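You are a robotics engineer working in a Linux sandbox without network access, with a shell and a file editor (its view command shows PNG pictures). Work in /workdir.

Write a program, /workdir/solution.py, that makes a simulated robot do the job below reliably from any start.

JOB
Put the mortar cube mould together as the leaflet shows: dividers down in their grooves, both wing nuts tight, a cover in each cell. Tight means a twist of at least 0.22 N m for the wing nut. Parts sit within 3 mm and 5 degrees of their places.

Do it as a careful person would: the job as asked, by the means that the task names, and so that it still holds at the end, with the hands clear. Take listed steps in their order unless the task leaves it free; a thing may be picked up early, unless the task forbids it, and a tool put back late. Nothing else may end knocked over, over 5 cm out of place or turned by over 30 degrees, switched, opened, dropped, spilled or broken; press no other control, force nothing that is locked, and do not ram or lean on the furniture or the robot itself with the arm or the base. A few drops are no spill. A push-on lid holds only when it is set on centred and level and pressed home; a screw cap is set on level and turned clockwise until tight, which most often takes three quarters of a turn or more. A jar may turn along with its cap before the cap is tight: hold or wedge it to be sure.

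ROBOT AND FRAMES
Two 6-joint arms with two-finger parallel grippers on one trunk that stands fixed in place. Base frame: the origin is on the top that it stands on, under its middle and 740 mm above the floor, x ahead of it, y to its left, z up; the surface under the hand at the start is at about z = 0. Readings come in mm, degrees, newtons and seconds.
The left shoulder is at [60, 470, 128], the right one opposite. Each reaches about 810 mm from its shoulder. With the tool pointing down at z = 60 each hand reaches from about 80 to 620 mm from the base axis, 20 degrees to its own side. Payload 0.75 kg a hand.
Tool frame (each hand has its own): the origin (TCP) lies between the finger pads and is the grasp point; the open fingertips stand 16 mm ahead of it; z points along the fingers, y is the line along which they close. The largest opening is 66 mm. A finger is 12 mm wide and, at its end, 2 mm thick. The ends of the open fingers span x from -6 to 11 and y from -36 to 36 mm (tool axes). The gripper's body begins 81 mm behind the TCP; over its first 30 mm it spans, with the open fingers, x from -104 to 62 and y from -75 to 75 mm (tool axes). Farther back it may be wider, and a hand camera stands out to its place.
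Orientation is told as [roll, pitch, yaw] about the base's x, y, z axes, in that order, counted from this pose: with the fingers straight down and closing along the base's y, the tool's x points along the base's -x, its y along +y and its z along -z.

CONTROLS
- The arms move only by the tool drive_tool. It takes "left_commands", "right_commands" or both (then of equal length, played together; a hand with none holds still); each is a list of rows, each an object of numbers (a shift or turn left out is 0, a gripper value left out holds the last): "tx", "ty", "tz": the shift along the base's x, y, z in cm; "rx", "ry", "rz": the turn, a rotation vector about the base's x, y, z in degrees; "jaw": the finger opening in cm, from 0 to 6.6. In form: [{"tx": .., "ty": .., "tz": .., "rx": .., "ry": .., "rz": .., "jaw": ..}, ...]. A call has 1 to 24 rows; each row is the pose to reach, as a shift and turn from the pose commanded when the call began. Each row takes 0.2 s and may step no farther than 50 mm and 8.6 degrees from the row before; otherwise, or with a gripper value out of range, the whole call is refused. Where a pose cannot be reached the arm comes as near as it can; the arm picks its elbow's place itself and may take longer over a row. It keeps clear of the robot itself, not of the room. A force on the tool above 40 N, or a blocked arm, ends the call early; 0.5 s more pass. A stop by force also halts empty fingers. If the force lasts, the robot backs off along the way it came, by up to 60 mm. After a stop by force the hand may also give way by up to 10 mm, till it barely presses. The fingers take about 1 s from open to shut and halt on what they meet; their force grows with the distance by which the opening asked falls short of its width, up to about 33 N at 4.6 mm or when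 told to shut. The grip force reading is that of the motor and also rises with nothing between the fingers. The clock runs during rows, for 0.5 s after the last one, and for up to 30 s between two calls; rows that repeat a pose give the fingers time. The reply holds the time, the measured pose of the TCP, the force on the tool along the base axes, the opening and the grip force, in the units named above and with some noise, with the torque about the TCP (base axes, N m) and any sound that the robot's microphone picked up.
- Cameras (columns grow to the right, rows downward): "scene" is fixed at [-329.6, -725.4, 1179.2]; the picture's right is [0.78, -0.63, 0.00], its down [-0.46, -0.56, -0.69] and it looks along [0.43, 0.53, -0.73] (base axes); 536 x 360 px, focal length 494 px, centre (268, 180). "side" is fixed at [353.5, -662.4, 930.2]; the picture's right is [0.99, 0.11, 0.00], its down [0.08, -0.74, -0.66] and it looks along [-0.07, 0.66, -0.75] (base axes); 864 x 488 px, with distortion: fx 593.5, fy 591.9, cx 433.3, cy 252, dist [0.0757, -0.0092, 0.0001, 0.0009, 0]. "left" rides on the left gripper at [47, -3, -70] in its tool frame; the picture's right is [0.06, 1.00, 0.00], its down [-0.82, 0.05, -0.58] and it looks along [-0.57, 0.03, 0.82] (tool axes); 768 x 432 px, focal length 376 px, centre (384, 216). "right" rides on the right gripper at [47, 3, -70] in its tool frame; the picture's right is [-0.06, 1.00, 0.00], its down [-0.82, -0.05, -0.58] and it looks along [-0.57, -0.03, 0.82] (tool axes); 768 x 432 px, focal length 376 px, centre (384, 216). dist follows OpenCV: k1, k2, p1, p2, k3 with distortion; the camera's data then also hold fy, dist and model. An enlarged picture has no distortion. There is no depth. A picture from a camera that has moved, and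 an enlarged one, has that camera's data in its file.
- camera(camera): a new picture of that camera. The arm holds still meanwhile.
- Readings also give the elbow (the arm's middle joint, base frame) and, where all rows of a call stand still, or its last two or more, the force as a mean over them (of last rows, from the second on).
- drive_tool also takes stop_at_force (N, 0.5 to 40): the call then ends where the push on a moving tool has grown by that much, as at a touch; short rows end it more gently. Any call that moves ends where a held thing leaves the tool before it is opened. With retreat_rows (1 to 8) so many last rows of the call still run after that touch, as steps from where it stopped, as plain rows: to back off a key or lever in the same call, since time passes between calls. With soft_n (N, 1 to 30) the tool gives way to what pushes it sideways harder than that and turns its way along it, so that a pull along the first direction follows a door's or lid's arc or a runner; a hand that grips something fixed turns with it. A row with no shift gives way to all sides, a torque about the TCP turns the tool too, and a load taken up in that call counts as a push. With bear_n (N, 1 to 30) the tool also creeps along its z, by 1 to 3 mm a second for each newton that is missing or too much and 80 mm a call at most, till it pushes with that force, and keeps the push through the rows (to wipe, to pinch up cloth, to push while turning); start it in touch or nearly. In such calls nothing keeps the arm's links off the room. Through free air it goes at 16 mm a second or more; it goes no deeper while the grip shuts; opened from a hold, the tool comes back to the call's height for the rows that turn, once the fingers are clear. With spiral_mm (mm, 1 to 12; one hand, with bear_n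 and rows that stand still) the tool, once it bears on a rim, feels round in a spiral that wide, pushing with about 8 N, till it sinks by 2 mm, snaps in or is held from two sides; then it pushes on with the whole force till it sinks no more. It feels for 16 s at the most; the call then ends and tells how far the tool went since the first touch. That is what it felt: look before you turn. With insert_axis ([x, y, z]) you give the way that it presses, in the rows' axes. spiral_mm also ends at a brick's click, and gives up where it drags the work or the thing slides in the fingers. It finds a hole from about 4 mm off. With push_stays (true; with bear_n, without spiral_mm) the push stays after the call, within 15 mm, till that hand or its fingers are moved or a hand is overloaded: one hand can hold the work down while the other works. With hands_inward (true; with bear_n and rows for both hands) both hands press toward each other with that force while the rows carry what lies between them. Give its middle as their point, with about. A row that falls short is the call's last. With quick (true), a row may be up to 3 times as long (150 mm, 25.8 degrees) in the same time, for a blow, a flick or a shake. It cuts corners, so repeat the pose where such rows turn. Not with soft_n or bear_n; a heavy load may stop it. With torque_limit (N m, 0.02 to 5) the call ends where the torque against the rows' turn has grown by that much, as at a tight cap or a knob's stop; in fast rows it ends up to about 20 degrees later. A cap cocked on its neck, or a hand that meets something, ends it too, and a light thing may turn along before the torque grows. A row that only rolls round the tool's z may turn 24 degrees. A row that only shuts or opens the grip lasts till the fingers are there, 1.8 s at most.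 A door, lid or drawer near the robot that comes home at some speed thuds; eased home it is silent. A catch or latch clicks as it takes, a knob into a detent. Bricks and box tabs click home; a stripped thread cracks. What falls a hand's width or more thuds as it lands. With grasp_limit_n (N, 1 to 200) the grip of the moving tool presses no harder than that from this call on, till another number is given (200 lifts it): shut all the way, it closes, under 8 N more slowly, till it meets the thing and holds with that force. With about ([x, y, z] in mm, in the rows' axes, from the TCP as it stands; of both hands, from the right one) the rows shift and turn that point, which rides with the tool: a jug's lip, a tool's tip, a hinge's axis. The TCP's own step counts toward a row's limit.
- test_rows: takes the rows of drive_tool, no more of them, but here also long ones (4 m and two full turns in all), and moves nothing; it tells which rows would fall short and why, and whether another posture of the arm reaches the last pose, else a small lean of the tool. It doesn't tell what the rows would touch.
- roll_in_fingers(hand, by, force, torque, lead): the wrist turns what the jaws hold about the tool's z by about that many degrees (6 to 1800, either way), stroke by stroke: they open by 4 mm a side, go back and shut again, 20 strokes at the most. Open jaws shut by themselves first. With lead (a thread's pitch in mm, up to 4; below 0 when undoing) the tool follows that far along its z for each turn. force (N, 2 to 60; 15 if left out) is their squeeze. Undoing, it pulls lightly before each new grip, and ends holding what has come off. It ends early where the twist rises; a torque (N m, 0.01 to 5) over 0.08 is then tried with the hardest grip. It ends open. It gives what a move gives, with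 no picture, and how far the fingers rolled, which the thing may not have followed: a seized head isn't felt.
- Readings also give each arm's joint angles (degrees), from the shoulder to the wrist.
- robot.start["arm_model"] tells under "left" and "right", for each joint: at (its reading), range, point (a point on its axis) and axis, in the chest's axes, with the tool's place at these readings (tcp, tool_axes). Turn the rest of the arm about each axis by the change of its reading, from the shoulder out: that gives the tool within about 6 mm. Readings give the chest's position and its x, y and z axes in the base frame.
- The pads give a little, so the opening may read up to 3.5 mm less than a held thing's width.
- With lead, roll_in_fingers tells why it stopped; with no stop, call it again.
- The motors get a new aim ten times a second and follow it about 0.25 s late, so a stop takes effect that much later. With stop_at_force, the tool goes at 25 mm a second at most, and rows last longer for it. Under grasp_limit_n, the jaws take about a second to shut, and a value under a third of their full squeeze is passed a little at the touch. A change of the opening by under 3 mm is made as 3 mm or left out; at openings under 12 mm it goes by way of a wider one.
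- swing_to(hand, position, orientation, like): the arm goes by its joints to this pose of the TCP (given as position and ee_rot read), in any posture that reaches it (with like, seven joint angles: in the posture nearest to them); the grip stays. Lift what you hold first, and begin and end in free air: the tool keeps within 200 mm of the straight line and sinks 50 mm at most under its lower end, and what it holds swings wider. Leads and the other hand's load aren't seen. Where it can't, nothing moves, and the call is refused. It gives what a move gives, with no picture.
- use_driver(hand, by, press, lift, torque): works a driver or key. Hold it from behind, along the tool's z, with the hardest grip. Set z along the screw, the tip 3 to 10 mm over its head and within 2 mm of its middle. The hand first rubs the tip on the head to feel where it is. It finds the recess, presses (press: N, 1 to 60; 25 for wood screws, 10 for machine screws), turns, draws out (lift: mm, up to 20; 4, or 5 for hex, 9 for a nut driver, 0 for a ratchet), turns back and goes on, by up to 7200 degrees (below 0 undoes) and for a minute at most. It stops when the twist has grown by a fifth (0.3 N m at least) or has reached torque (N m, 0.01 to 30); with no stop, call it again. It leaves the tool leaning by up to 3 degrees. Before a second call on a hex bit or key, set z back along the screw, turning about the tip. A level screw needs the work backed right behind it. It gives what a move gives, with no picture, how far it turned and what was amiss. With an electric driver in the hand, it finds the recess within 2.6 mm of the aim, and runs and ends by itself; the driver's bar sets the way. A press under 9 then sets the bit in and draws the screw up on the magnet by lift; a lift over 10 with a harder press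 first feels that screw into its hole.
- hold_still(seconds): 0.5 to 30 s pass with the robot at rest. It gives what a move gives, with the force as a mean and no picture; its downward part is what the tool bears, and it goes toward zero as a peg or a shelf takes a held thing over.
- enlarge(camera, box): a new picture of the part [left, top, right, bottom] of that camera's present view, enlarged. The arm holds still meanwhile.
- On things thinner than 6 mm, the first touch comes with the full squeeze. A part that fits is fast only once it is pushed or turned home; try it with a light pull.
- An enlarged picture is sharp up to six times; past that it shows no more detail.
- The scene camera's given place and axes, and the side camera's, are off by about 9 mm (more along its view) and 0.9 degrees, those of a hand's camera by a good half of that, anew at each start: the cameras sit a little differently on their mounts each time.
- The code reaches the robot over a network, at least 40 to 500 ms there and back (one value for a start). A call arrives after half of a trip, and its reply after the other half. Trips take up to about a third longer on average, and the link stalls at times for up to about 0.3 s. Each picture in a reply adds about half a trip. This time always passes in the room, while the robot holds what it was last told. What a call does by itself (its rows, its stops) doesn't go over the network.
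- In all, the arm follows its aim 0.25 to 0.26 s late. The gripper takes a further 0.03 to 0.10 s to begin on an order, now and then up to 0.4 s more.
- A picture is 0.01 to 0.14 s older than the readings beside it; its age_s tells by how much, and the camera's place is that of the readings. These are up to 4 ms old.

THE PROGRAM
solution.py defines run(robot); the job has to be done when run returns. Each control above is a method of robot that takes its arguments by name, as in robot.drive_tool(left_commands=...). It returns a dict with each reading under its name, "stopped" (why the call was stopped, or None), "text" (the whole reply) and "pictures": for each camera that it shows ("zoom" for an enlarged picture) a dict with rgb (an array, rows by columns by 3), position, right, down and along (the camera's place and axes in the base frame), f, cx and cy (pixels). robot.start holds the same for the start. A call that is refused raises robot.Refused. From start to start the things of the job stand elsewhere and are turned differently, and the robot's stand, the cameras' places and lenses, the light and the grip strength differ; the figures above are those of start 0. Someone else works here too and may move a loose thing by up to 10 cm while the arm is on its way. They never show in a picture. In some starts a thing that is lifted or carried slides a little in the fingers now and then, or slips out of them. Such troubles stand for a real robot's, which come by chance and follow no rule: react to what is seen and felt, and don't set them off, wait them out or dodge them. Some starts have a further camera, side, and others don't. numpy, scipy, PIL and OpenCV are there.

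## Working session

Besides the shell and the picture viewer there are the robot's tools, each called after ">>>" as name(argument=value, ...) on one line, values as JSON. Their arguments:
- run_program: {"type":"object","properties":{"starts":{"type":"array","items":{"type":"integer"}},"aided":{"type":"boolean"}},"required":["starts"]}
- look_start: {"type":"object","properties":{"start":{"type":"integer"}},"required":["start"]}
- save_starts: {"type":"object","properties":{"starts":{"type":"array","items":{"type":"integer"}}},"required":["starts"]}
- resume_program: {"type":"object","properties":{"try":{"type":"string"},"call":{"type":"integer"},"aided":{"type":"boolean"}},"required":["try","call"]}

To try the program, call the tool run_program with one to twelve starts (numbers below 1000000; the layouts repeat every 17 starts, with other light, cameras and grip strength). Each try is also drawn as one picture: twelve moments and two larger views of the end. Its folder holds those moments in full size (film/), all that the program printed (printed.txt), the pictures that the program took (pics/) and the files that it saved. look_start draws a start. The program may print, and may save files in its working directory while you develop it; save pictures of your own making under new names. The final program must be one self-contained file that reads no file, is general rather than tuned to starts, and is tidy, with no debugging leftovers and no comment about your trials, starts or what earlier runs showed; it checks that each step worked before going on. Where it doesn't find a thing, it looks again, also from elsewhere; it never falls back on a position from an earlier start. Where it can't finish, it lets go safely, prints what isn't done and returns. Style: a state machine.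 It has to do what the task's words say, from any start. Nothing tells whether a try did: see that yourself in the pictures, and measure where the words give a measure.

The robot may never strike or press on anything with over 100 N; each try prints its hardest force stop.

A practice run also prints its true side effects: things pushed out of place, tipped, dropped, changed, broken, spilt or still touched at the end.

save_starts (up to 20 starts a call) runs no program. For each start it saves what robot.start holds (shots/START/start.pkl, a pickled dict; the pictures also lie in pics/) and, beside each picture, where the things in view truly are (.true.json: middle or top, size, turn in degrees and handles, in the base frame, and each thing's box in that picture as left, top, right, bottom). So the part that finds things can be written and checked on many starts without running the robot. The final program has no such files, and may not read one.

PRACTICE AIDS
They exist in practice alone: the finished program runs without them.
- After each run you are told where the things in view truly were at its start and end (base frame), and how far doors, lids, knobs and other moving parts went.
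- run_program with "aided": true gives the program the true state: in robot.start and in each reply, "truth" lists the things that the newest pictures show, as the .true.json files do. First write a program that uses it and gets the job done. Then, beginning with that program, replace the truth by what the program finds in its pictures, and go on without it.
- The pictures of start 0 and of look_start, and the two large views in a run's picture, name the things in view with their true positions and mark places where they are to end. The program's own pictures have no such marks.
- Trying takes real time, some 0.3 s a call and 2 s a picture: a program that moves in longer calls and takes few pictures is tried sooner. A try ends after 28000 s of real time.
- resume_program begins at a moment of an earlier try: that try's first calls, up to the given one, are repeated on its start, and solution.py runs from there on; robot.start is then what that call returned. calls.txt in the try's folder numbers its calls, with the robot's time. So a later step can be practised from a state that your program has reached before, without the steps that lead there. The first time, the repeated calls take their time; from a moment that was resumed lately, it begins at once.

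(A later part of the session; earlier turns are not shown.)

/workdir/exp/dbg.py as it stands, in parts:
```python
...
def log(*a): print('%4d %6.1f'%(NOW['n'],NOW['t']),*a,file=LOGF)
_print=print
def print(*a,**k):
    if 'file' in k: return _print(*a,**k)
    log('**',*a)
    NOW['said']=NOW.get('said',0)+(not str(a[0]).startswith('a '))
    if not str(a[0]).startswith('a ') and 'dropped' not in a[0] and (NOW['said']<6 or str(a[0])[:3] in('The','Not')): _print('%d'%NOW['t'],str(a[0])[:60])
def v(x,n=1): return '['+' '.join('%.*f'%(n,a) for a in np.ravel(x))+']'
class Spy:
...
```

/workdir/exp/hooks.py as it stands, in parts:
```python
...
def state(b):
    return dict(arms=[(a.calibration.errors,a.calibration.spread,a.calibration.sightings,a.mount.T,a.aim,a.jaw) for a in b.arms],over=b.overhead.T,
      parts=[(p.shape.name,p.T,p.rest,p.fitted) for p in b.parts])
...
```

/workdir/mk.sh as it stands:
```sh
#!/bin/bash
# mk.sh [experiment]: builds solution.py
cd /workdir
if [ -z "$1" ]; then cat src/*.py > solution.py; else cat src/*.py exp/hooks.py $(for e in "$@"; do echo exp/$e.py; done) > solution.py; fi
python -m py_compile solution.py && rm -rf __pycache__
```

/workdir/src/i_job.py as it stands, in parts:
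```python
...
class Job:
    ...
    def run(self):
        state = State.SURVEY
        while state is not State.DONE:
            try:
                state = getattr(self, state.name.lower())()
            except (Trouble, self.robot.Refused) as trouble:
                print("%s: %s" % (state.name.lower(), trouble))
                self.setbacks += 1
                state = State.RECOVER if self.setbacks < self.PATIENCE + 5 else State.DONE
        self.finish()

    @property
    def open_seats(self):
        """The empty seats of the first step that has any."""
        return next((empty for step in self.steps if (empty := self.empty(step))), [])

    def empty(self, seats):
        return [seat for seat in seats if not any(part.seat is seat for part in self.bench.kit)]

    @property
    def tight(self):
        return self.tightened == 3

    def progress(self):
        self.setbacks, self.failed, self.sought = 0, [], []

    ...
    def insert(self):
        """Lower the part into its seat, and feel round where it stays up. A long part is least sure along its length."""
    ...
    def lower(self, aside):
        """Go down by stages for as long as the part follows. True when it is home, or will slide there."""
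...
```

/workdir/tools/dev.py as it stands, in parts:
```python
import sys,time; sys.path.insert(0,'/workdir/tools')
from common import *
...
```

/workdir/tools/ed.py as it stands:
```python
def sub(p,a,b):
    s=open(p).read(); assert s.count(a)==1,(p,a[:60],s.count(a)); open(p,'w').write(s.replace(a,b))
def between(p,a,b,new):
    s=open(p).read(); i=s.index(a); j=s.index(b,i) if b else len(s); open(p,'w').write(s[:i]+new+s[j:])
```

```bash
cd /workdir; cat > /tmp/e.py <<'E'
import sys; sys.path.insert(0,'/workdir/tools')
from ed import *
p='/workdir/src/i_job.py'
sub(p,'''            except (Trouble, self.robot.Refused) as trouble:
                print("%s: %s" % (state.name.lower(), trouble))''','''            except self.troubles as trouble:
                print("%s: %s" % (state.name.lower(), trouble))''')
sub(p,'''        except (Trouble, self.robot.Refused) as trouble:
            print("finish''','''        except self.troubles as trouble:
            print("finish''')
sub(p,'''    @property
    def open_seats(self):''','''    @property
    def troubles(self):
        """What the job can go on after: its own troubles, a refused call, and a fit or a plan that breaks down."""
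        return Trouble, self.robot.Refused, ValueError, LookupError, ArithmeticError, cv2.error

    @property
    def open_seats(self):''')
p='/workdir/exp/dbg.py'
sub(p,'''    log('**',*a)
''','''    log('**',*a)
    e=sys.exc_info()[1]
    if e is not None and not isinstance(e,Trouble): log(traceback.format_exc()); _print('EXC',repr(e)[:80])
''')
E
python /tmp/e.py; ./mk.sh dbg; cat src/d_arm.py
```

```text
# ---------------------------------------------------------------- the arms

UPPER_ARM, FOREARM, HAND = np.array([59.57, 0, 300.04]), 300.0, 199.75
FULL_OPENING = 66.0


class Trouble(Exception):
    """A step did not work out."""


def links(q):
    """From the shoulder: the tool's frame, and a point on each joint's axis with that axis."""
    q = np.moveaxis(q, -1, 0)
    upper = spin(Z, q[0]) @ spin(Y, q[1])
    lower = upper @ spin(Y, q[2])
    rolled = lower @ spin(Z, q[3])
    R = rolled @ spin(Y, q[4]) @ spin(Z, q[5])
    elbow = upper @ UPPER_ARM
    wrist = elbow + FOREARM * lower[..., 2]
    axes = [Z + 0 * elbow, upper[..., 1], upper[..., 1], lower[..., 2], rolled[..., 1], R[..., 2]]
    return (frame(wrist + HAND * R[..., 2], R),
            np.stack([0 * elbow, 0 * elbow, elbow, wrist, wrist, wrist], -2), np.stack(axes, -2))


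def joints_of(T):
    """The joint angles, elbow up, that bring the tool nearest to T, from the shoulder."""
    x, y, z = np.moveaxis(T[..., :3, 3] - HAND * T[..., :3, 2], -1, 0)
    upper = norm(UPPER_ARM)
    cos = np.clip((x * x + y * y + z * z - upper ** 2 - FOREARM ** 2) / (2 * upper * FOREARM), -1, 1)
    bend, crank = np.arccos(cos), np.arctan2(UPPER_ARM[0], UPPER_ARM[2])
    lean = np.arctan2(np.hypot(x, y), z) - np.arctan2(FOREARM * np.sin(bend), upper + FOREARM * cos)
    waist, shoulder, elbow = np.degrees([np.arctan2(y, x), lean - crank, bend + crank])
    M = spin(Y, -shoulder - elbow) @ spin(Z, -waist) @ T[..., :3, :3]
    wrist = np.degrees([np.arctan2(M[..., 1, 2], M[..., 0, 2]), np.arccos(np.clip(M[..., 2, 2], -1, 1)),
                        np.arctan2(M[..., 2, 1], -M[..., 2, 0])])
    return np.stack([waist, shoulder, elbow, *wrist], -1)


def torques(q, load=0.0):
    """What the arm's weight and a load at the tool put on each joint, in N m."""
    T, points, axes = links(q)
    elbow, wrist = points[..., 2, :], points[..., 3, :]
    total = np.zeros(np.shape(q))
    for weight, middle, count in ((7.8, 0.65 * elbow, 2), (7.4, 0.45 * elbow + 0.55 * wrist, 3),
                                  (7.8, T[..., :3, :] @ [-12, 0, -115, 1], 6), (load, T[..., :3, 3], 6)):
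        lever = middle[..., None, :] - points
        total[..., :count] += weight * (lever[..., 0] * axes[..., 1] - lever[..., 1] * axes[..., 0])[..., :count] / 1000
    return total


class Calibration:
    """Where a hand truly is for given joint readings, learnt from its camera's pictures.

    Its numbers: the joints' offsets, their give under weight, the shoulder's pose, the tool's pose.
    """

    SIGMA = np.r_[[3] * 6, 0, [0.2] * 5, 16, 16, 7, [0.4] * 3, [1.5] * 3, [0.4] * 3]
    FLOOR = np.diag(np.repeat([0.4, 0.1], 3) ** 2)

    def __init__(self, shoulder):
        self.shoulder, self.sightings = shoulder, []
        self.errors, self.spread = np.zeros(24), np.eye(24)

    @property
    def ready(self):
        return len(self.sightings) >= 4

    @property
    def shift(self):
        """How far the robot stands from where the frame of the pictures has it."""
        return (self.errors * self.SIGMA)[12:15] * [1, 1, 0]

    def _parts(self, q, load):
        offsets, give, base, tool = np.split(self.errors * self.SIGMA, 4)
        return offsets + give * torques(q, load), nudge(frame(self.shoulder), base), nudge(np.eye(4), tool)

    def pose(self, q, load=0.0):
        bend, base, tool = self._parts(q, load)
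        return base @ links(q + bend)[0] @ tool

    def joints(self, T, load=0.0):
        _, base, tool = self._parts(np.zeros(6), 0)
        q = joints_of(inv(base) @ T @ inv(tool))
        return q - self._parts(q - self.errors[:6] * self.SIGMA[:6], load)[0]

    def slopes(self, q):
        T, points, axes = links(q + self._parts(q, 0)[0])
        p, R = T[:3, 3], T[:3, :3]

        def turning(points, axes):
            return np.c_[np.radians(np.cross(axes, p - points)) @ R, axes @ R].T

        joints = turning(points, axes)
        shifts = np.r_[R.T, np.zeros((3, 3))]
        return np.c_[joints, joints * torques(q), shifts, turning(0, np.eye(3)), np.eye(6)] * self.SIGMA

    def doubt(self, q):
        J = self.slopes(q)
        return np.sqrt(np.diag(J @ self.spread @ J.T + self.FLOOR))

    def learn(self, q, hand):
        self.sightings.append((q, hand.T, np.linalg.inv(hand.spread + self.FLOOR)))
        for _ in range(3 if len(self.sightings) < 8 else 1):
            H, pull = np.eye(24), -self.errors
            for q, T, weight in self.sightings:
                J, miss = self.slopes(q), step_between(self.pose(q), T)
                if len(self.sightings) > 5:
                    weight = weight / (1 + miss @ weight @ miss / 30)
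                H, pull = H + J.T @ weight @ J, pull + J.T @ weight @ miss
            self.spread = np.linalg.inv(H)
            self.errors = self.errors + self.spread @ pull


class Arm:
    """One arm. Its joints stick till their aim is a band ahead, so every move aims that much beyond."""

    LOW, HIGH = np.array([-75.5, -30, 34, -160, 15, -168]), np.array([63, 67, 160, 160, 122, 168])
    STIFFNESS = np.array([4.0, 2.1, 3.0, 0.7, 1.4, 0.4])
    JOINT_STEP = np.array([4.0, 4.0, 4.5, 7.0, 6.0, 7.5])

    def __init__(self, robot, name):
        self.robot, self.name, self.side = robot, name, 1 if name == "left" else -1
        self.shoulder = np.array([60.0, 470.0 * self.side, 128.0])
        self.calibration = Calibration(self.shoulder)
        self.low, self.high = self.LOW.copy(), self.HIGH.copy()
        self.low[0], self.high[0] = sorted([self.side * self.LOW[0], self.side * self.HIGH[0]])
        self.parked = np.array([-5.0, -10, 90, 0, 100, 0] if name == "left" else [-45.0, 20, 75, 0, 85, 0])
        self.offset, self.hand = np.eye(4), Pose(np.eye(4), (1, 1))
        self.held, self.jaw = None, FULL_OPENING
        self.wait()
        self.aim = self.q - self.sag(self.q)
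        camera = camera_frame(robot.camera(camera=name)["pictures"][name])
        self.mount = Pose(inv(shifted(links(self.q)[0], self.shoulder)) @ camera, (3.5, 3.5, 5, 0.35, 0.35, 0.35))

    def find_camera(self):
        """Learn how the hand's camera sits from the fingers in its pictures."""
        views = []
        for jaw in (36, 10, FULL_OPENING):
            self.grip(jaw)
            views.append(View(self.robot.camera(camera=self.name)["pictures"][self.name], self.mount))
            views[-1].bodies = gripper(np.eye(4), self.gap)[:2]
        if Fit(views, [self.mount]).support()[0] < 0.6:
            self.mount.T = self.mount.prior
            raise Trouble("the %s camera does not show the fingers" % self.name)

    def read(self, reply):
        R = Rotation.from_euler("xyz", reply[self.name + "_ee_rot"], degrees=True).as_matrix() @ DOWN
        self.q = joints_of(frame(reply[self.name + "_position"] - self.shoulder, R))
        self.gap, self.stopped = reply[self.name + "_finger_gap"], reply["stopped"]
        self.force, self.torque = np.array(reply[self.name + "_force"]), np.array(reply[self.name + "_torque"])
        self.hand.T = self.T

    @property
    def load(self):
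        return self.held.shape.weight if self.held else 0.0

    @property
    def twist(self):
        """The torque against a roll that turns clockwise as the hand sees it, in N m."""
        return -self.torque @ self.T[:3, 2]

    def pose_at(self, q):
        T = self.calibration.pose(q, self.load)
        return frame(T[..., :3, 3] + self.offset[:3, 3], self.offset[:3, :3] @ T[..., :3, :3])

    @property
    def T(self):
        return self.pose_at(self.q)

    def limbs(self):
        ends = links(self.q)[1][1:4] + self.shoulder
        across = spin(Z, self.q[0]) @ Y
        return [Body(LIMB, frame(a, np.c_[np.cross(across, unit(b - a)), across, unit(b - a)]))
                for a, b in zip(ends, ends[1:])]

    def seen_at(self, T):
        """Take T as the hand's true pose, here and nearby."""
        model = self.calibration.pose(self.q, self.load)
        self.offset, self.hand.T = frame(T[:3, 3] - model[:3, 3], T[:3, :3] @ model[:3, :3].T), T

    def joints(self, T):
        plain = frame(T[..., :3, 3] - self.offset[:3, 3], self.offset[:3, :3].T @ T[..., :3, :3])
        return self.calibration.joints(plain, self.load)

    def farthest_back(self, q):
        """The least shoulder angle at which the upper arm stays off a wall beside the robot."""
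        return -np.degrees(np.arcsin(0.25 / np.sin(np.radians(-self.side * q[..., 0])).clip(0.25, 1)))

    def room(self, q):
        """How many degrees the joint nearest to its limit has left."""
        return np.minimum(np.minimum(q - self.low, self.high - q).min(-1), q[..., 1] - self.farthest_back(q))

    def strain(self, q):
        """How awkward a posture is. Stretched or folded far, the arm reads its joints' friction as a large force."""
        room, elbow = self.room(q), q[..., 2]
        cost = (25 / (elbow - 22).clip(1)) ** 4 + (34 / (172 - elbow).clip(1)) ** 4
        cost += 3 / (room.clip(0) + 3) + (8 / q[..., 4].clip(1)) ** 2
        return np.where(room < 0, np.inf, cost)

    def band(self, q):
        return np.array([0.12, 0.35 + 0.1 * abs(torques(q, self.load)[1]), 0.42, 0.18, 0.23, 0.17])

    def sag(self, q):
        weight = torques(q)
        return (torques(q, self.load) - weight) / self.STIFFNESS + weight * [0, 0.2, 0.1, 0, 0, 0]

    def rows(self, aims, **more):
        """The rows of one call that lead through these joint aims."""
        start, turned, rows = links(self.aim)[0], np.zeros(3), []
        for T in links(np.array(aims))[0]:
            short = turn_of(T[:3, :3] @ start[:3, :3].T)
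            turned = min(short, short - 360 * unit(short), key=lambda vector: norm(vector - turned))
            values = np.r_[(T[:3, 3] - start[:3, 3]) / 10, turned]
            rows.append(dict(zip(("tx", "ty", "tz", "rx", "ry", "rz"), map(float, values)), **more))
        return {self.name + "_commands": rows}

    def send(self, aims, jaw=None, expect_stop=False, **options):
        """Play joint aims, one for each row or more where a step is too long. False after an expected stop."""
        steps, last = [], self.aim
        for aim in aims:
            step = step_between(links(last)[0], links(aim)[0])
            count = int(max(norm(step[:3]) / 47, norm(step[3:]) / 8.2)) + 1
            steps += list(np.linspace(last, aim, count + 1)[1:])
            last = aim
        self.jaw = self.jaw if jaw is None else jaw
        for first in range(0, len(steps), 24):
            call = steps[first:first + 24]
            self.read(self.robot.drive_tool(**self.rows(call, jaw=self.jaw / 10), **options))
            self.aim = self.q - self.sag(self.q) if self.stopped else call[-1]
            if self.stopped and not expect_stop:
                raise Trouble("the %s hand was stopped: %s" % (self.name, self.stopped))
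            if self.stopped:
                return False
        return True

    def reaches(self, hands):
        """Whether the robot itself finds these poses, in turn, in reach and clear of its body."""
        goals = self.joints(np.array(hands))
        above = goals[0] + [0, -15, 0, 0, 15, 0]
        lead = np.linspace(self.aim, above.clip(self.low, self.high), 15)[1:]
        verdict = self.robot.test_rows(**self.rows([*lead, *goals])).get(self.name + " hand would fall short", "")
        return all(int(row) <= len(lead) for row in re.findall(r"\d+", verdict.split("(")[0]))

    def follow(self, path, jaw=None, relax=True, free=True, **options):
        """Move through joint angles, one set for each row.

        With relax the joints end unstrained. A free move is one that touches nothing:
        what it falls short by is then put down to the model and not to a push.
        """
        path = np.array([self.q, *path])
        moving = np.ptp(path, axis=0) > 0.04
        ways = np.sign(np.diff(path, axis=0)) * moving
        ways = np.vstack([ways[:1], ways])
        aims = [q - self.sag(q) + way * self.band(q) for q, way in zip(path, ways)]
        aims += [aims[-1], path[-1] - self.sag(path[-1])] if relax else []
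        before = self.q
        if self.send(aims, jaw, **options) and free:
            band, neutral = self.band(self.q), self.q - self.sag(self.q)
            slid = (ways[-1] * (self.q - before) > 0.3) | (np.ptp(path, axis=0) > 3)
            self.aim = neutral + np.where(slid, 0 if relax else ways[-1] * band,
                                          np.clip(self.aim - neutral, -band, band))

    def duration(self, path):
        """The rows that each leg of a path needs. Near full stretch a brisk move reads as a large force."""
        steps = np.abs(np.diff(path, axis=0)) / self.JOINT_STEP
        steps[:, 1:3] /= ((np.minimum(path[1:], path[:-1])[:, 2:3] - 38) / 45).clip(0.2, 1)
        return steps.max(1)

    @staticmethod
    def eased(count):
        """Shares of a way for about so many rows at full speed, with a gentle start and end."""
        steps = np.ones(int(np.ceil(count)))
        steps = np.r_[0.5, steps, 0.55, 0.2] if count > 1.5 else steps if count > 0 else np.ones(1)
        return np.cumsum(steps) / steps.sum()

    def line(self, T, speed=100.0):
        """Joint angles along the straight way to T, at a speed in mm a second."""
        start = self.T
        step = step_between(start, T)
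        count = max(norm(step[:3]) / (0.2 * speed), self.duration(np.array([self.q, self.joints(T)]))[0])
        return [self.joints(nudge(start, share * step)) for share in self.eased(count)]

    def slide(self, T, speed=100.0, **how):
        self.follow(self.line(T, speed), **how)

    def miss(self, T):
        """How far the hand is from T: the shift along the base's axes and the turn in degrees."""
        now = self.T
        return T[:3, 3] - now[:3, 3], norm(turn_of(T[:3, :3] @ now[:3, :3].T))

    def settle(self, T, within=1.0, tries=4):
        for _ in range(tries):
            shift, twist = self.miss(T)
            if norm(shift) < within and twist < 0.4 + 0.3 * within:
                break
            self.slide(T, 40)

    def relax(self):
        """Stop pushing."""
        self.send([self.q - self.sag(self.q)])

    def grip(self, jaw):
        """Open or shut the fingers where the hand is."""
        self.send([self.aim], jaw)

    def grips(self, width):
        """Whether the shut fingers have something of about this width between them."""
        return max(width - 5, 1.5) < self.gap < width + 4

    def wait(self, seconds=0.5):
        self.read(self.robot.hold_still(seconds=seconds))


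def finger_skin(gap):
    return np.vstack([shape.skin + Y * side * gap / 2 for side, shape in FINGERS.items()])


def gripper(hand, gap):
    return [Body(shape, hand, frame(Y * side * gap / 2)) for side, shape in FINGERS.items()] + [Body(PALM, hand)]
```

>>> run_program(starts=[188,189,190,191,192,193,194,195,196,197])

```text
start 188: the program ran to its end; ended at 2044 s after 1127 calls; force stops 0; side effects: none; picture: runs/057_start188/film.png
truly, at the start (base frame, mm): mould plate middle [369.0, 120.0, 49.0], turned -86.0 degrees; mould wall middle [531.0, 373.0, 25.0], turned 4.0 degrees; mould wall middle [511.0, -5.0, 25.0], turned 92.0 degrees; divider middle [370.0, 424.0, 31.0], turned -101.0 degrees; divider middle [363.0, 389.0, 31.0], turned -101.0 degrees; divider middle [356.0, 354.0, 31.0], turned -101.0 degrees; divider middle [349.0, 318.0, 31.0], turned -101.0 degrees; filling collar middle [392.0, -194.0, 10.0], turned 3.0 degrees; spacer middle [376.0, -92.0, 10.0], turned 32.0 degrees; spacer middle [268.0, -266.0, 10.0], turned -82.0 degrees; cell cover middle [359.0, 523.0, 20.0], turned 94.0 degrees; cell cover middle [209.0, 281.0, 20.0], turned 94.0 degrees; cell cover middle [467.0, 533.0, 20.0], turned 17.0 degrees; wing nut middle [254.0, -29.0, 9.0], turned 92.0 degrees; wing nut middle [252.0, 167.0, 9.0], turned 74.0 degrees; pier brick middle [438.0, -359.0, 17.0], turned 93.0 degrees
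truly, at the end (base frame, mm): mould plate middle [369.0, 120.0, 49.0], turned -86.0 degrees; mould wall middle [401.0, 122.0, 39.0], turned -86.0 degrees; mould wall middle [337.0, 117.0, 39.0], turned 94.0 degrees; divider middle [363.0, 203.0, 39.0], turned 94.0 degrees; divider middle [372.0, 91.0, 39.0], turned -86.0 degrees; divider middle [367.0, 147.0, 39.0], turned -86.0 degrees; divider middle [375.0, 36.0, 39.0], turned 94.0 degrees; filling collar middle [369.0, 121.0, 74.0], turned 95.0 degrees; spacer middle [379.0, -5.0, 80.0], turned 18.0 degrees; spacer middle [359.0, 246.0, 80.0], turned -118.0 degrees; cell cover middle [365.0, 175.0, 78.0], turned 5.0 degrees; cell cover middle [370.0, 119.0, 78.0], turned 4.0 degrees; cell cover middle [374.0, 63.0, 78.0], turned -176.0 degrees; wing nut middle [359.0, 246.0, 102.0], turned 88.0 degrees; wing nut middle [379.0, -5.0, 102.0], turned 129.0 degrees; keystone middle [474.0, -780.0, 36.0], turned -95.0 degrees
571 carry: the divider has slid in the fingers
790 reach: the spacer is not where it was
1487 tighten: the fingers came down on a wing
1717 tighten: the fingers came down on a wing
1863 insert: the cover has slid in the fingers
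2043 The mould is together.

start 189: the program ran to its end; ended at 1999 s after 1148 calls; force stops 0; side effects: none; picture: runs/057_start189/film.png
truly, at the start (base frame, mm): mould plate middle [345.0, 42.0, 49.0], turned 88.0 degrees; mould wall middle [493.0, 240.0, 25.0], turned -100.0 degrees; mould wall middle [475.0, -25.0, 25.0], turned 87.0 degrees; divider middle [231.0, 402.0, 31.0], turned -71.0 degrees; divider middle [243.0, 368.0, 31.0], turned -71.0 degrees; divider middle [255.0, 334.0, 31.0], turned -71.0 degrees; divider middle [267.0, 300.0, 31.0], turned -71.0 degrees; filling collar middle [391.0, -209.0, 10.0], turned 169.0 degrees; spacer middle [230.0, 215.0, 10.0], turned 120.0 degrees; spacer middle [186.0, -112.0, 10.0], turned -54.0 degrees; cell cover middle [403.0, 310.0, 20.0], turned 8.0 degrees; cell cover middle [269.0, 485.0, 20.0], turned -111.0 degrees; cell cover middle [448.0, 521.0, 20.0], turned -17.0 degrees; wing nut middle [242.0, -32.0, 9.0], turned -150.0 degrees; wing nut middle [189.0, 114.0, 9.0], turned 159.0 degrees; pier brick middle [438.0, -359.0, 17.0], turned 93.0 degrees
truly, at the end (base frame, mm): mould plate middle [345.0, 42.0, 49.0], turned 88.0 degrees; mould wall middle [312.0, 42.0, 39.0], turned 88.0 degrees; mould wall middle [377.0, 40.0, 39.0], turned -92.0 degrees; divider middle [342.0, -43.0, 39.0], turned 88.0 degrees; divider middle [348.0, 125.0, 39.0], turned 88.0 degrees; divider middle [343.0, 13.0, 39.0], turned 88.0 degrees; divider middle [346.0, 69.0, 39.0], turned -92.0 degrees; filling collar middle [345.0, 43.0, 74.0], turned -92.0 degrees; spacer middle [349.0, 168.0, 80.0], turned -141.0 degrees; spacer middle [341.0, -84.0, 80.0], turned -132.0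 degrees; cell cover middle [345.0, 97.0, 78.0], turned 88.0 degrees; cell cover middle [344.0, -15.0, 78.0], turned -2.0 degrees; cell cover middle [344.0, 40.0, 78.0], turned 178.0 degrees; wing nut middle [341.0, -84.0, 102.0], turned 129.0 degrees; wing nut middle [349.0, 168.0, 102.0], turned 169.0 degrees; keystone middle [474.0, -780.0, 36.0], turned -95.0 degrees
1424 tighten: the fingers came down on a wing
1491 tighten: the fingers came down on a wing
1529 tighten: the fingers came down on a wing
1567 tighten: the fingers came down on a wing
1998 The mould is together.

start 190: the program ran to its end; ended at 2257 s after 1105 calls; force stops 0; side effects: none; picture: runs/057_start190/film.png
truly, at the start (base frame, mm): mould plate middle [321.0, 56.0, 49.0], turned -87.0 degrees; mould wall middle [447.0, 219.0, 25.0], turned 100.0 degrees; mould wall middle [465.0, -202.0, 25.0], turned 105.0 degrees; divider middle [291.0, 356.0, 31.0], turned -79.0 degrees; divider middle [298.0, 321.0, 31.0], turned -79.0 degrees; divider middle [305.0, 286.0, 31.0], turned -79.0 degrees; divider middle [311.0, 250.0, 31.0], turned -79.0 degrees; filling collar middle [239.0, -283.0, 10.0], turned 12.0 degrees; spacer middle [116.0, -14.0, 10.0], turned -102.0 degrees; spacer middle [448.0, 9.0, 10.0], turned 2.0 degrees; cell cover middle [113.0, 163.0, 20.0], turned 116.0 degrees; cell cover middle [430.0, 436.0, 20.0], turned -6.0 degrees; cell cover middle [574.0, 367.0, 20.0], turned 48.0 degrees; wing nut middle [466.0, 61.0, 9.0], turned 47.0 degrees; wing nut middle [451.0, -51.0, 9.0], turned -85.0 degrees; pier brick middle [438.0, -409.0, 17.0], turned 93.0 degrees
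truly, at the end (base frame, mm): mould plate middle [321.0, 56.0, 49.0], turned -87.0 degrees; mould wall middle [353.0, 57.0, 39.0], turned -87.0 degrees; mould wall middle [289.0, 54.0, 39.0], turned 93.0 degrees; divider middle [325.0, -29.0, 39.0], turned 93.0 degrees; divider middle [323.0, 28.0, 39.0], turned -87.0 degrees; divider middle [320.0, 84.0, 39.0], turned -87.0 degrees; divider middle [317.0, 139.0, 39.0], turned -87.0 degrees; filling collar middle [321.0, 56.0, 74.0], turned -87.0 degrees; spacer middle [327.0, -69.0, 80.0], turned -124.0 degrees; spacer middle [315.0, 182.0, 80.0], turned -90.0 degrees; cell cover middle [323.0, -1.0, 78.0], turned -177.0 degrees; cell cover middle [321.0, 55.0, 78.0], turned -177.0 degrees; cell cover middle [318.0, 111.0, 78.0], turned 3.0 degrees; wing nut middle [315.0, 182.0, 102.0], turned 96.0 degrees; wing nut middle [327.0, -70.0, 102.0], turned -80.0 degrees; keystone middle [474.0, -830.0, 36.0], turned -95.0 degrees
1079 grasp: the fingers do not get round the wing nut
2189 carry: the cover has slid in the fingers
2257 The mould is together.

start 191: the program ran to its end; ended at 1914 s after 1027 calls; force stops 0; side effects: none; picture: runs/057_start191/film.png
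truly, at the start (base frame, mm): mould plate middle [352.0, 124.0, 49.0], turned -94.0 degrees; mould wall middle [457.0, 232.0, 25.0], turned 96.0 degrees; mould wall middle [477.0, -16.0, 25.0], turned 78.0 degrees; divider middle [285.0, 439.0, 31.0], turned -107.0 degrees; divider middle [274.0, 404.0, 31.0], turned -107.0 degrees; divider middle [264.0, 370.0, 31.0], turned -107.0 degrees; divider middle [253.0, 336.0, 31.0], turned -107.0 degrees; filling collar middle [407.0, -195.0, 10.0], turned 9.0 degrees; spacer middle [225.0, 178.0, 10.0], turned 157.0 degrees; spacer middle [132.0, -141.0, 10.0], turned 23.0 degrees; cell cover middle [589.0, 396.0, 20.0], turned 163.0 degrees; cell cover middle [85.0, 191.0, 20.0], turned 125.0 degrees; cell cover middle [464.0, 473.0, 20.0], turned -90.0 degrees; wing nut middle [336.0, -78.0, 9.0], turned -112.0 degrees; wing nut middle [205.0, -16.0, 9.0], turned 116.0 degrees; pier brick middle [438.0, -359.0, 17.0], turned 93.0 degrees
truly, at the end (base frame, mm): mould plate middle [352.0, 124.0, 49.0], turned -94.0 degrees; mould wall middle [384.0, 122.0, 39.0], turned -94.0 degrees; mould wall middle [319.0, 127.0, 39.0], turned 86.0 degrees; divider middle [345.0, 40.0, 39.0], turned 86.0 degrees; divider middle [358.0, 208.0, 39.0], turned -94.0 degrees; divider middle [350.0, 96.0, 39.0], turned -94.0 degrees; divider middle [354.0, 152.0, 39.0], turned -94.0 degrees; filling collar middle [352.0, 124.0, 74.0], turned 86.0 degrees; spacer middle [361.0, 250.0, 80.0], turned -74.0 degrees; spacer middle [343.0, -1.0, 80.0], turned -72.0 degrees; cell cover middle [356.0, 180.0, 78.0], turned 86.0 degrees; cell cover middle [347.0, 67.0, 78.0], turned 176.0 degrees; cell cover middle [352.0, 124.0, 78.0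], turned -94.0 degrees; wing nut middle [361.0, 250.0, 102.0], turned 152.0 degrees; wing nut middle [342.0, -1.0, 102.0], turned -88.0 degrees; keystone middle [474.0, -780.0, 36.0], turned -95.0 degrees
1914 The mould is together.

start 192: the program ran to its end; ended at 2233 s after 1084 calls; force stops 0; side effects: none; picture: runs/057_start192/film.png
truly, at the start (base frame, mm): mould plate middle [350.0, 113.0, 49.0], turned -88.0 degrees; mould wall middle [476.0, 132.0, 25.0], turned 74.0 degrees; mould wall middle [189.0, 149.0, 25.0], turned 98.0 degrees; divider middle [269.0, 404.0, 31.0], turned -94.0 degrees; divider middle [266.0, 368.0, 31.0], turned -94.0 degrees; divider middle [264.0, 332.0, 31.0], turned -94.0 degrees; divider middle [261.0, 297.0, 31.0], turned -94.0 degrees; filling collar middle [377.0, -190.0, 10.0], turned 0.0 degrees; spacer middle [65.0, 225.0, 10.0], turned 165.0 degrees; spacer middle [256.0, -289.0, 10.0], turned -63.0 degrees; cell cover middle [365.0, 359.0, 20.0], turned 50.0 degrees; cell cover middle [333.0, 531.0, 20.0], turned 25.0 degrees; cell cover middle [492.0, 368.0, 20.0], turned 143.0 degrees; wing nut middle [111.0, 33.0, 9.0], turned -1.0 degrees; wing nut middle [180.0, -32.0, 9.0], turned -66.0 degrees; pier brick middle [438.0, -359.0, 17.0], turned 93.0 degrees
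truly, at the end (base frame, mm): mould plate middle [350.0, 113.0, 49.0], turned -88.0 degrees; mould wall middle [382.0, 113.0, 39.0], turned -88.0 degrees; mould wall middle [318.0, 111.0, 39.0], turned 92.0 degrees; divider middle [348.0, 196.0, 39.0], turned -88.0 degrees; divider middle [353.0, 28.0, 39.0], turned 92.0 degrees; divider middle [350.0, 84.0, 39.0], turned 92.0 degrees; divider middle [350.0, 140.0, 39.0], turned -88.0 degrees; filling collar middle [350.0, 112.0, 74.0], turned -88.0 degrees; spacer middle [347.0, 238.0, 80.0], turned 174.0 degrees; spacer middle [354.0, -13.0, 80.0], turned -67.0 degrees; cell cover middle [349.0, 168.0, 78.0], turned 2.0 degrees; cell cover middle [352.0, 55.0, 78.0], turned -178.0 degrees; cell cover middle [351.0, 113.0, 78.0], turned -88.0 degrees; wing nut middle [346.0, 239.0, 102.0], turned -173.0 degrees; wing nut middle [353.0, -13.0, 102.0], turned -86.0 degrees; keystone middle [474.0, -780.0, 36.0], turned -95.0 degrees
621 carry: the collar has slid in the fingers
845 reach: the wing nut has moved
1009 reach: the wing nut has moved
1058 reach: the wing nut has moved
1086 grasp: the left hand was stopped: stopped in row 8 (left han
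2233 The mould is together.

start 193: the program ran to its end; ended at 1664 s after 1055 calls; force stops 0; side effects: none; picture: runs/057_start193/film.png
truly, at the start (base frame, mm): mould plate middle [333.0, 138.0, 49.0], turned -82.0 degrees; mould wall middle [435.0, 120.0, 25.0], turned -93.0 degrees; mould wall middle [499.0, 3.0, 25.0], turned 100.0 degrees; divider middle [307.0, 457.0, 31.0], turned -89.0 degrees; divider middle [308.0, 421.0, 31.0], turned -89.0 degrees; divider middle [309.0, 385.0, 31.0], turned -89.0 degrees; divider middle [309.0, 349.0, 31.0], turned -89.0 degrees; filling collar middle [366.0, -220.0, 10.0], turned -165.0 degrees; spacer middle [127.0, 29.0, 10.0], turned -107.0 degrees; spacer middle [400.0, -81.0, 10.0], turned -84.0 degrees; cell cover middle [314.0, 528.0, 20.0], turned 18.0 degrees; cell cover middle [524.0, 395.0, 20.0], turned 111.0 degrees; cell cover middle [110.0, 251.0, 20.0], turned 159.0 degrees; wing nut middle [212.0, 80.0, 9.0], turned -55.0 degrees; wing nut middle [272.0, -60.0, 9.0], turned 21.0 degrees; pier brick middle [438.0, -359.0, 17.0], turned 93.0 degrees
truly, at the end (base frame, mm): mould plate middle [333.0, 138.0, 49.0], turned -82.0 degrees; mould wall middle [364.0, 142.0, 39.0], turned -82.0 degrees; mould wall middle [301.0, 133.0, 39.0], turned 98.0 degrees; divider middle [321.0, 221.0, 39.0], turned -82.0 degrees; divider middle [344.0, 54.0, 39.0], turned 98.0 degrees; divider middle [329.0, 165.0, 39.0], turned -82.0 degrees; divider middle [337.0, 110.0, 39.0], turned -82.0 degrees; filling collar middle [333.0, 138.0, 74.0], turned -82.0 degrees; spacer middle [316.0, 262.0, 80.0], turned -119.0 degrees; spacer middle [350.0, 13.0, 80.0], turned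 -90.0 degrees; cell cover middle [326.0, 193.0, 78.0], turned 98.0 degrees; cell cover middle [333.0, 137.0, 78.0], turned 8.0 degrees; cell cover middle [340.0, 81.0, 78.0], turned -82.0 degrees; wing nut middle [315.0, 263.0, 102.0], turned 51.0 degrees; wing nut middle [350.0, 13.0, 102.0], turned -2.0 degrees; keystone middle [474.0, -780.0, 36.0], turned -95.0 degrees
1183 tighten: the fingers came down on a wing
1663 The mould is together.

start 194: the program ran to its end; ended at 1975 s after 1155 calls; force stops 0; side effects: none; picture: runs/057_start194/film.png
truly, at the start (base frame, mm): mould plate middle [349.0, 77.0, 49.0], turned -91.0 degrees; mould wall middle [482.0, 239.0, 25.0], turned -84.0 degrees; mould wall middle [436.0, 21.0, 25.0], turned 92.0 degrees; divider middle [297.0, 420.0, 31.0], turned -68.0 degrees; divider middle [310.0, 387.0, 31.0], turned -68.0 degrees; divider middle [324.0, 354.0, 31.0], turned -68.0 degrees; divider middle [337.0, 320.0, 31.0], turned -68.0 degrees; filling collar middle [341.0, -190.0, 10.0], turned 3.0 degrees; spacer middle [258.0, 11.0, 10.0], turned -58.0 degrees; spacer middle [279.0, -287.0, 10.0], turned 119.0 degrees; cell cover middle [451.0, 507.0, 20.0], turned 124.0 degrees; cell cover middle [420.0, 329.0, 20.0], turned 88.0 degrees; cell cover middle [220.0, 224.0, 20.0], turned 136.0 degrees; wing nut middle [478.0, -38.0, 9.0], turned -87.0 degrees; wing nut middle [194.0, 35.0, 9.0], turned -4.0 degrees; slotted block middle [317.0, 370.0, 8.0], turned -68.0 degrees
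truly, at the end (base frame, mm): mould plate middle [349.0, 76.0, 49.0], turned -91.0 degrees; mould wall middle [317.0, 77.0, 39.0], turned 89.0 degrees; mould wall middle [381.0, 75.0, 39.0], turned -91.0 degrees; divider middle [348.0, -8.0, 39.0], turned 89.0 degrees; divider middle [350.0, 160.0, 39.0], turned -91.0 degrees; divider middle [349.0, 48.0, 39.0], turned 89.0 degrees; divider middle [350.0, 104.0, 39.0], turned 89.0 degrees; filling collar middle [349.0, 76.0, 74.0], turned -91.0 degrees; spacer middle [352.0, 202.0, 80.0], turned -75.0 degrees; spacer middle [347.0, -50.0, 80.0], turned -144.0 degrees; cell cover middle [350.0, 131.0, 78.0], turned -91.0 degrees; cell cover middle [350.0, 76.0, 78.0], turned -91.0 degrees; cell cover middle [348.0, 19.0, 78.0], turned -1.0 degrees; wing nut middle [351.0, 202.0, 102.0], turned -31.0 degrees; wing nut middle [347.0, -50.0, 102.0], turned 73.0 degrees; keystone middle [474.0, -780.0, 36.0], turned -95.0 degrees
670 check: the collar does not sit right
939 reach: the wing nut is not where it was
979 reach: the wing nut has moved
1845 insert: the cover has slid in the fingers
1974 The mould is together.

start 195: the program ran to its end; ended at 1589 s after 1000 calls; force stops 0; side effects: none; picture: runs/057_start195/film.png
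truly, at the start (base frame, mm): mould plate middle [263.0, 241.0, 49.0], turned -170.0 degrees; mould wall middle [502.0, 276.0, 25.0], turned -84.0 degrees; mould wall middle [404.0, 39.0, 25.0], turned 177.0 degrees; divider middle [244.0, 481.0, 31.0], turned -109.0 degrees; divider middle [232.0, 446.0, 31.0], turned -109.0 degrees; divider middle [221.0, 412.0, 31.0], turned -109.0 degrees; divider middle [209.0, 378.0, 31.0], turned -109.0 degrees; filling collar middle [179.0, -147.0, 10.0], turned -154.0 degrees; spacer middle [178.0, 111.0, 10.0], turned 111.0 degrees; spacer middle [508.0, -91.0, 10.0], turned -169.0 degrees; cell cover middle [366.0, 541.0, 20.0], turned -115.0 degrees; cell cover middle [632.0, 453.0, 20.0], turned -25.0 degrees; cell cover middle [356.0, 433.0, 20.0], turned 50.0 degrees; wing nut middle [142.0, 17.0, 9.0], turned 149.0 degrees; wing nut middle [366.0, -76.0, 9.0], turned 139.0 degrees; arch slab middle [362.0, -575.0, 45.0], turned -90.0 degrees
truly, at the end (base frame, mm): mould plate middle [263.0, 241.0, 49.0], turned -170.0 degrees; mould wall middle [268.0, 210.0, 39.0], turned -170.0 degrees; mould wall middle [257.0, 273.0, 39.0], turned 10.0 degrees; divider middle [345.0, 255.0, 39.0], turned 10.0 degrees; divider middle [181.0, 226.0, 39.0], turned -170.0 degrees; divider middle [236.0, 236.0, 39.0], turned -170.0 degrees; divider middle [291.0, 246.0, 39.0], turned -170.0 degrees; filling collar middle [262.0, 241.0, 74.0], turned -170.0 degrees; spacer middle [386.0, 264.0, 80.0], turned 48.0 degrees; spacer middle [139.0, 220.0, 80.0], turned 33.0 degrees; cell cover middle [207.0, 232.0, 78.0], turned -80.0 degrees; cell cover middle [318.0, 251.0, 78.0], turned 100.0 degrees; cell cover middle [264.0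, 241.0, 78.0], turned 10.0 degrees; wing nut middle [387.0, 264.0, 102.0], turned 138.0 degrees; wing nut middle [139.0, 219.0, 102.0], turned 147.0 degrees; skewback middle [348.0, -836.0, 19.0], turned -94.0 degrees
1589 The mould is together.

start 196: the program ran to its end; ended at 1899 s after 1136 calls; force stops 0; side effects: none; picture: runs/057_start196/film.png
truly, at the start (base frame, mm): mould plate middle [358.0, 43.0, 49.0], turned -91.0 degrees; mould wall middle [390.0, 430.0, 25.0], turned -107.0 degrees; mould wall middle [476.0, -33.0, 25.0], turned 72.0 degrees; divider middle [284.0, 482.0, 31.0], turned -88.0 degrees; divider middle [285.0, 446.0, 31.0], turned -88.0 degrees; divider middle [287.0, 410.0, 31.0], turned -88.0 degrees; divider middle [288.0, 374.0, 31.0], turned -88.0 degrees; filling collar middle [335.0, -202.0, 10.0], turned 0.0 degrees; spacer middle [257.0, 35.0, 10.0], turned -97.0 degrees; spacer middle [156.0, -131.0, 10.0], turned 86.0 degrees; cell cover middle [148.0, 191.0, 20.0], turned -121.0 degrees; cell cover middle [62.0, 270.0, 20.0], turned 79.0 degrees; cell cover middle [315.0, 265.0, 20.0], turned -35.0 degrees; wing nut middle [234.0, -89.0, 9.0], turned -16.0 degrees; wing nut middle [423.0, -280.0, 9.0], turned -31.0 degrees; pier brick middle [438.0, -359.0, 17.0], turned 93.0 degrees
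truly, at the end (base frame, mm): mould plate middle [358.0, 43.0, 49.0], turned -91.0 degrees; mould wall middle [326.0, 44.0, 39.0], turned 89.0 degrees; mould wall middle [390.0, 43.0, 39.0], turned -91.0 degrees; divider middle [356.0, -41.0, 39.0], turned 90.0 degrees; divider middle [359.0, 128.0, 39.0], turned 90.0 degrees; divider middle [357.0, 15.0, 39.0], turned 90.0 degrees; divider middle [358.0, 71.0, 39.0], turned 89.0 degrees; filling collar middle [358.0, 43.0, 74.0], turned -91.0 degrees; spacer middle [360.0, 169.0, 80.0], turned -84.0 degrees; spacer middle [357.0, -83.0, 80.0], turned -8.0 degrees; cell cover middle [359.0, 42.0, 78.0], turned 90.0 degrees; cell cover middle [358.0, -14.0, 78.0], turned -91.0 degrees; cell cover middle [359.0, 98.0, 78.0], turned -91.0 degrees; wing nut middle [357.0, -83.0, 102.0], turned -69.0 degrees; wing nut middle [360.0, 169.0, 102.0], turned 127.0 degrees; keystone middle [474.0, -780.0, 36.0], turned -95.0 degrees
1503 tighten: the fingers came down on a wing
1898 The mould is together.

start 197: the program ran to its end; ended at 489 s after 264 calls; force stops 12, the hardest at 40 N; side effects: none; picture: runs/057_start197/film.png
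truly, at the start (base frame, mm): mould plate middle [212.0, 165.0, 49.0], turned 173.0 degrees; mould wall middle [449.0, 276.0, 25.0], turned -82.0 degrees; mould wall middle [480.0, -36.0, 25.0], turned 71.0 degrees; divider middle [310.0, 391.0, 31.0], turned -101.0 degrees; divider middle [303.0, 356.0, 31.0], turned -101.0 degrees; divider middle [296.0, 320.0, 31.0], turned -101.0 degrees; divider middle [289.0, 285.0, 31.0], turned -101.0 degrees; filling collar middle [230.0, 10.0, 10.0], turned -167.0 degrees; spacer middle [411.0, 126.0, 10.0], turned 7.0 degrees; spacer middle [362.0, -243.0, 10.0], turned 44.0 degrees; cell cover middle [408.0, 485.0, 20.0], turned 113.0 degrees; cell cover middle [283.0, 468.0, 20.0], turned 78.0 degrees; cell cover middle [508.0, 465.0, 20.0], turned 144.0 degrees; wing nut middle [217.0, -146.0, 9.0], turned 84.0 degrees; wing nut middle [298.0, -265.0, 9.0], turned 147.0 degrees; pier brick middle [438.0, -359.0, 17.0], turned 93.0 degrees
truly, at the end (base frame, mm): mould plate middle [212.0, 165.0, 49.0], turned 173.0 degrees; mould wall middle [208.0, 133.0, 39.0], turned 173.0 degrees; mould wall middle [376.0, -51.0, 11.0], turned 90.0 degrees; divider middle [310.0, 391.0, 31.0], turned -101.0 degrees; divider middle [303.0, 356.0, 31.0], turned -101.0 degrees; divider middle [296.0, 320.0, 31.0], turned -101.0 degrees; divider middle [289.0, 285.0, 31.0], turned -101.0 degrees; filling collar middle [230.0, 10.0, 10.0], turned -167.0 degrees; spacer middle [411.0, 126.0, 10.0], turned 7.0 degrees; spacer middle [362.0, -243.0, 10.0], turned 44.0 degrees; cell cover middle [408.0, 485.0, 20.0], turned 113.0 degrees; cell cover middle [283.0, 468.0, 20.0], turned 78.0 degrees; cell cover middle [508.0, 465.0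, 20.0], turned 144.0 degrees; wing nut middle [217.0, -146.0, 9.0], turned 84.0 degrees; wing nut middle [298.0, -265.0, 9.0], turned 147.0 degrees; keystone middle [474.0, -780.0, 36.0], turned -95.0 degrees
228 carry: the left hand was stopped: stopped in row 4 (left han
234 carry: the left hand was stopped: stopped in row 5 (left han
242 carry: the left hand was stopped: stopped in row 7 (left han
250 carry: the left hand was stopped: stopped in row 5 (left han
257 carry: the left hand was stopped: stopped in row 5 (left han
489 Not done: wall, divider, divider, divider, divider, collar,
```

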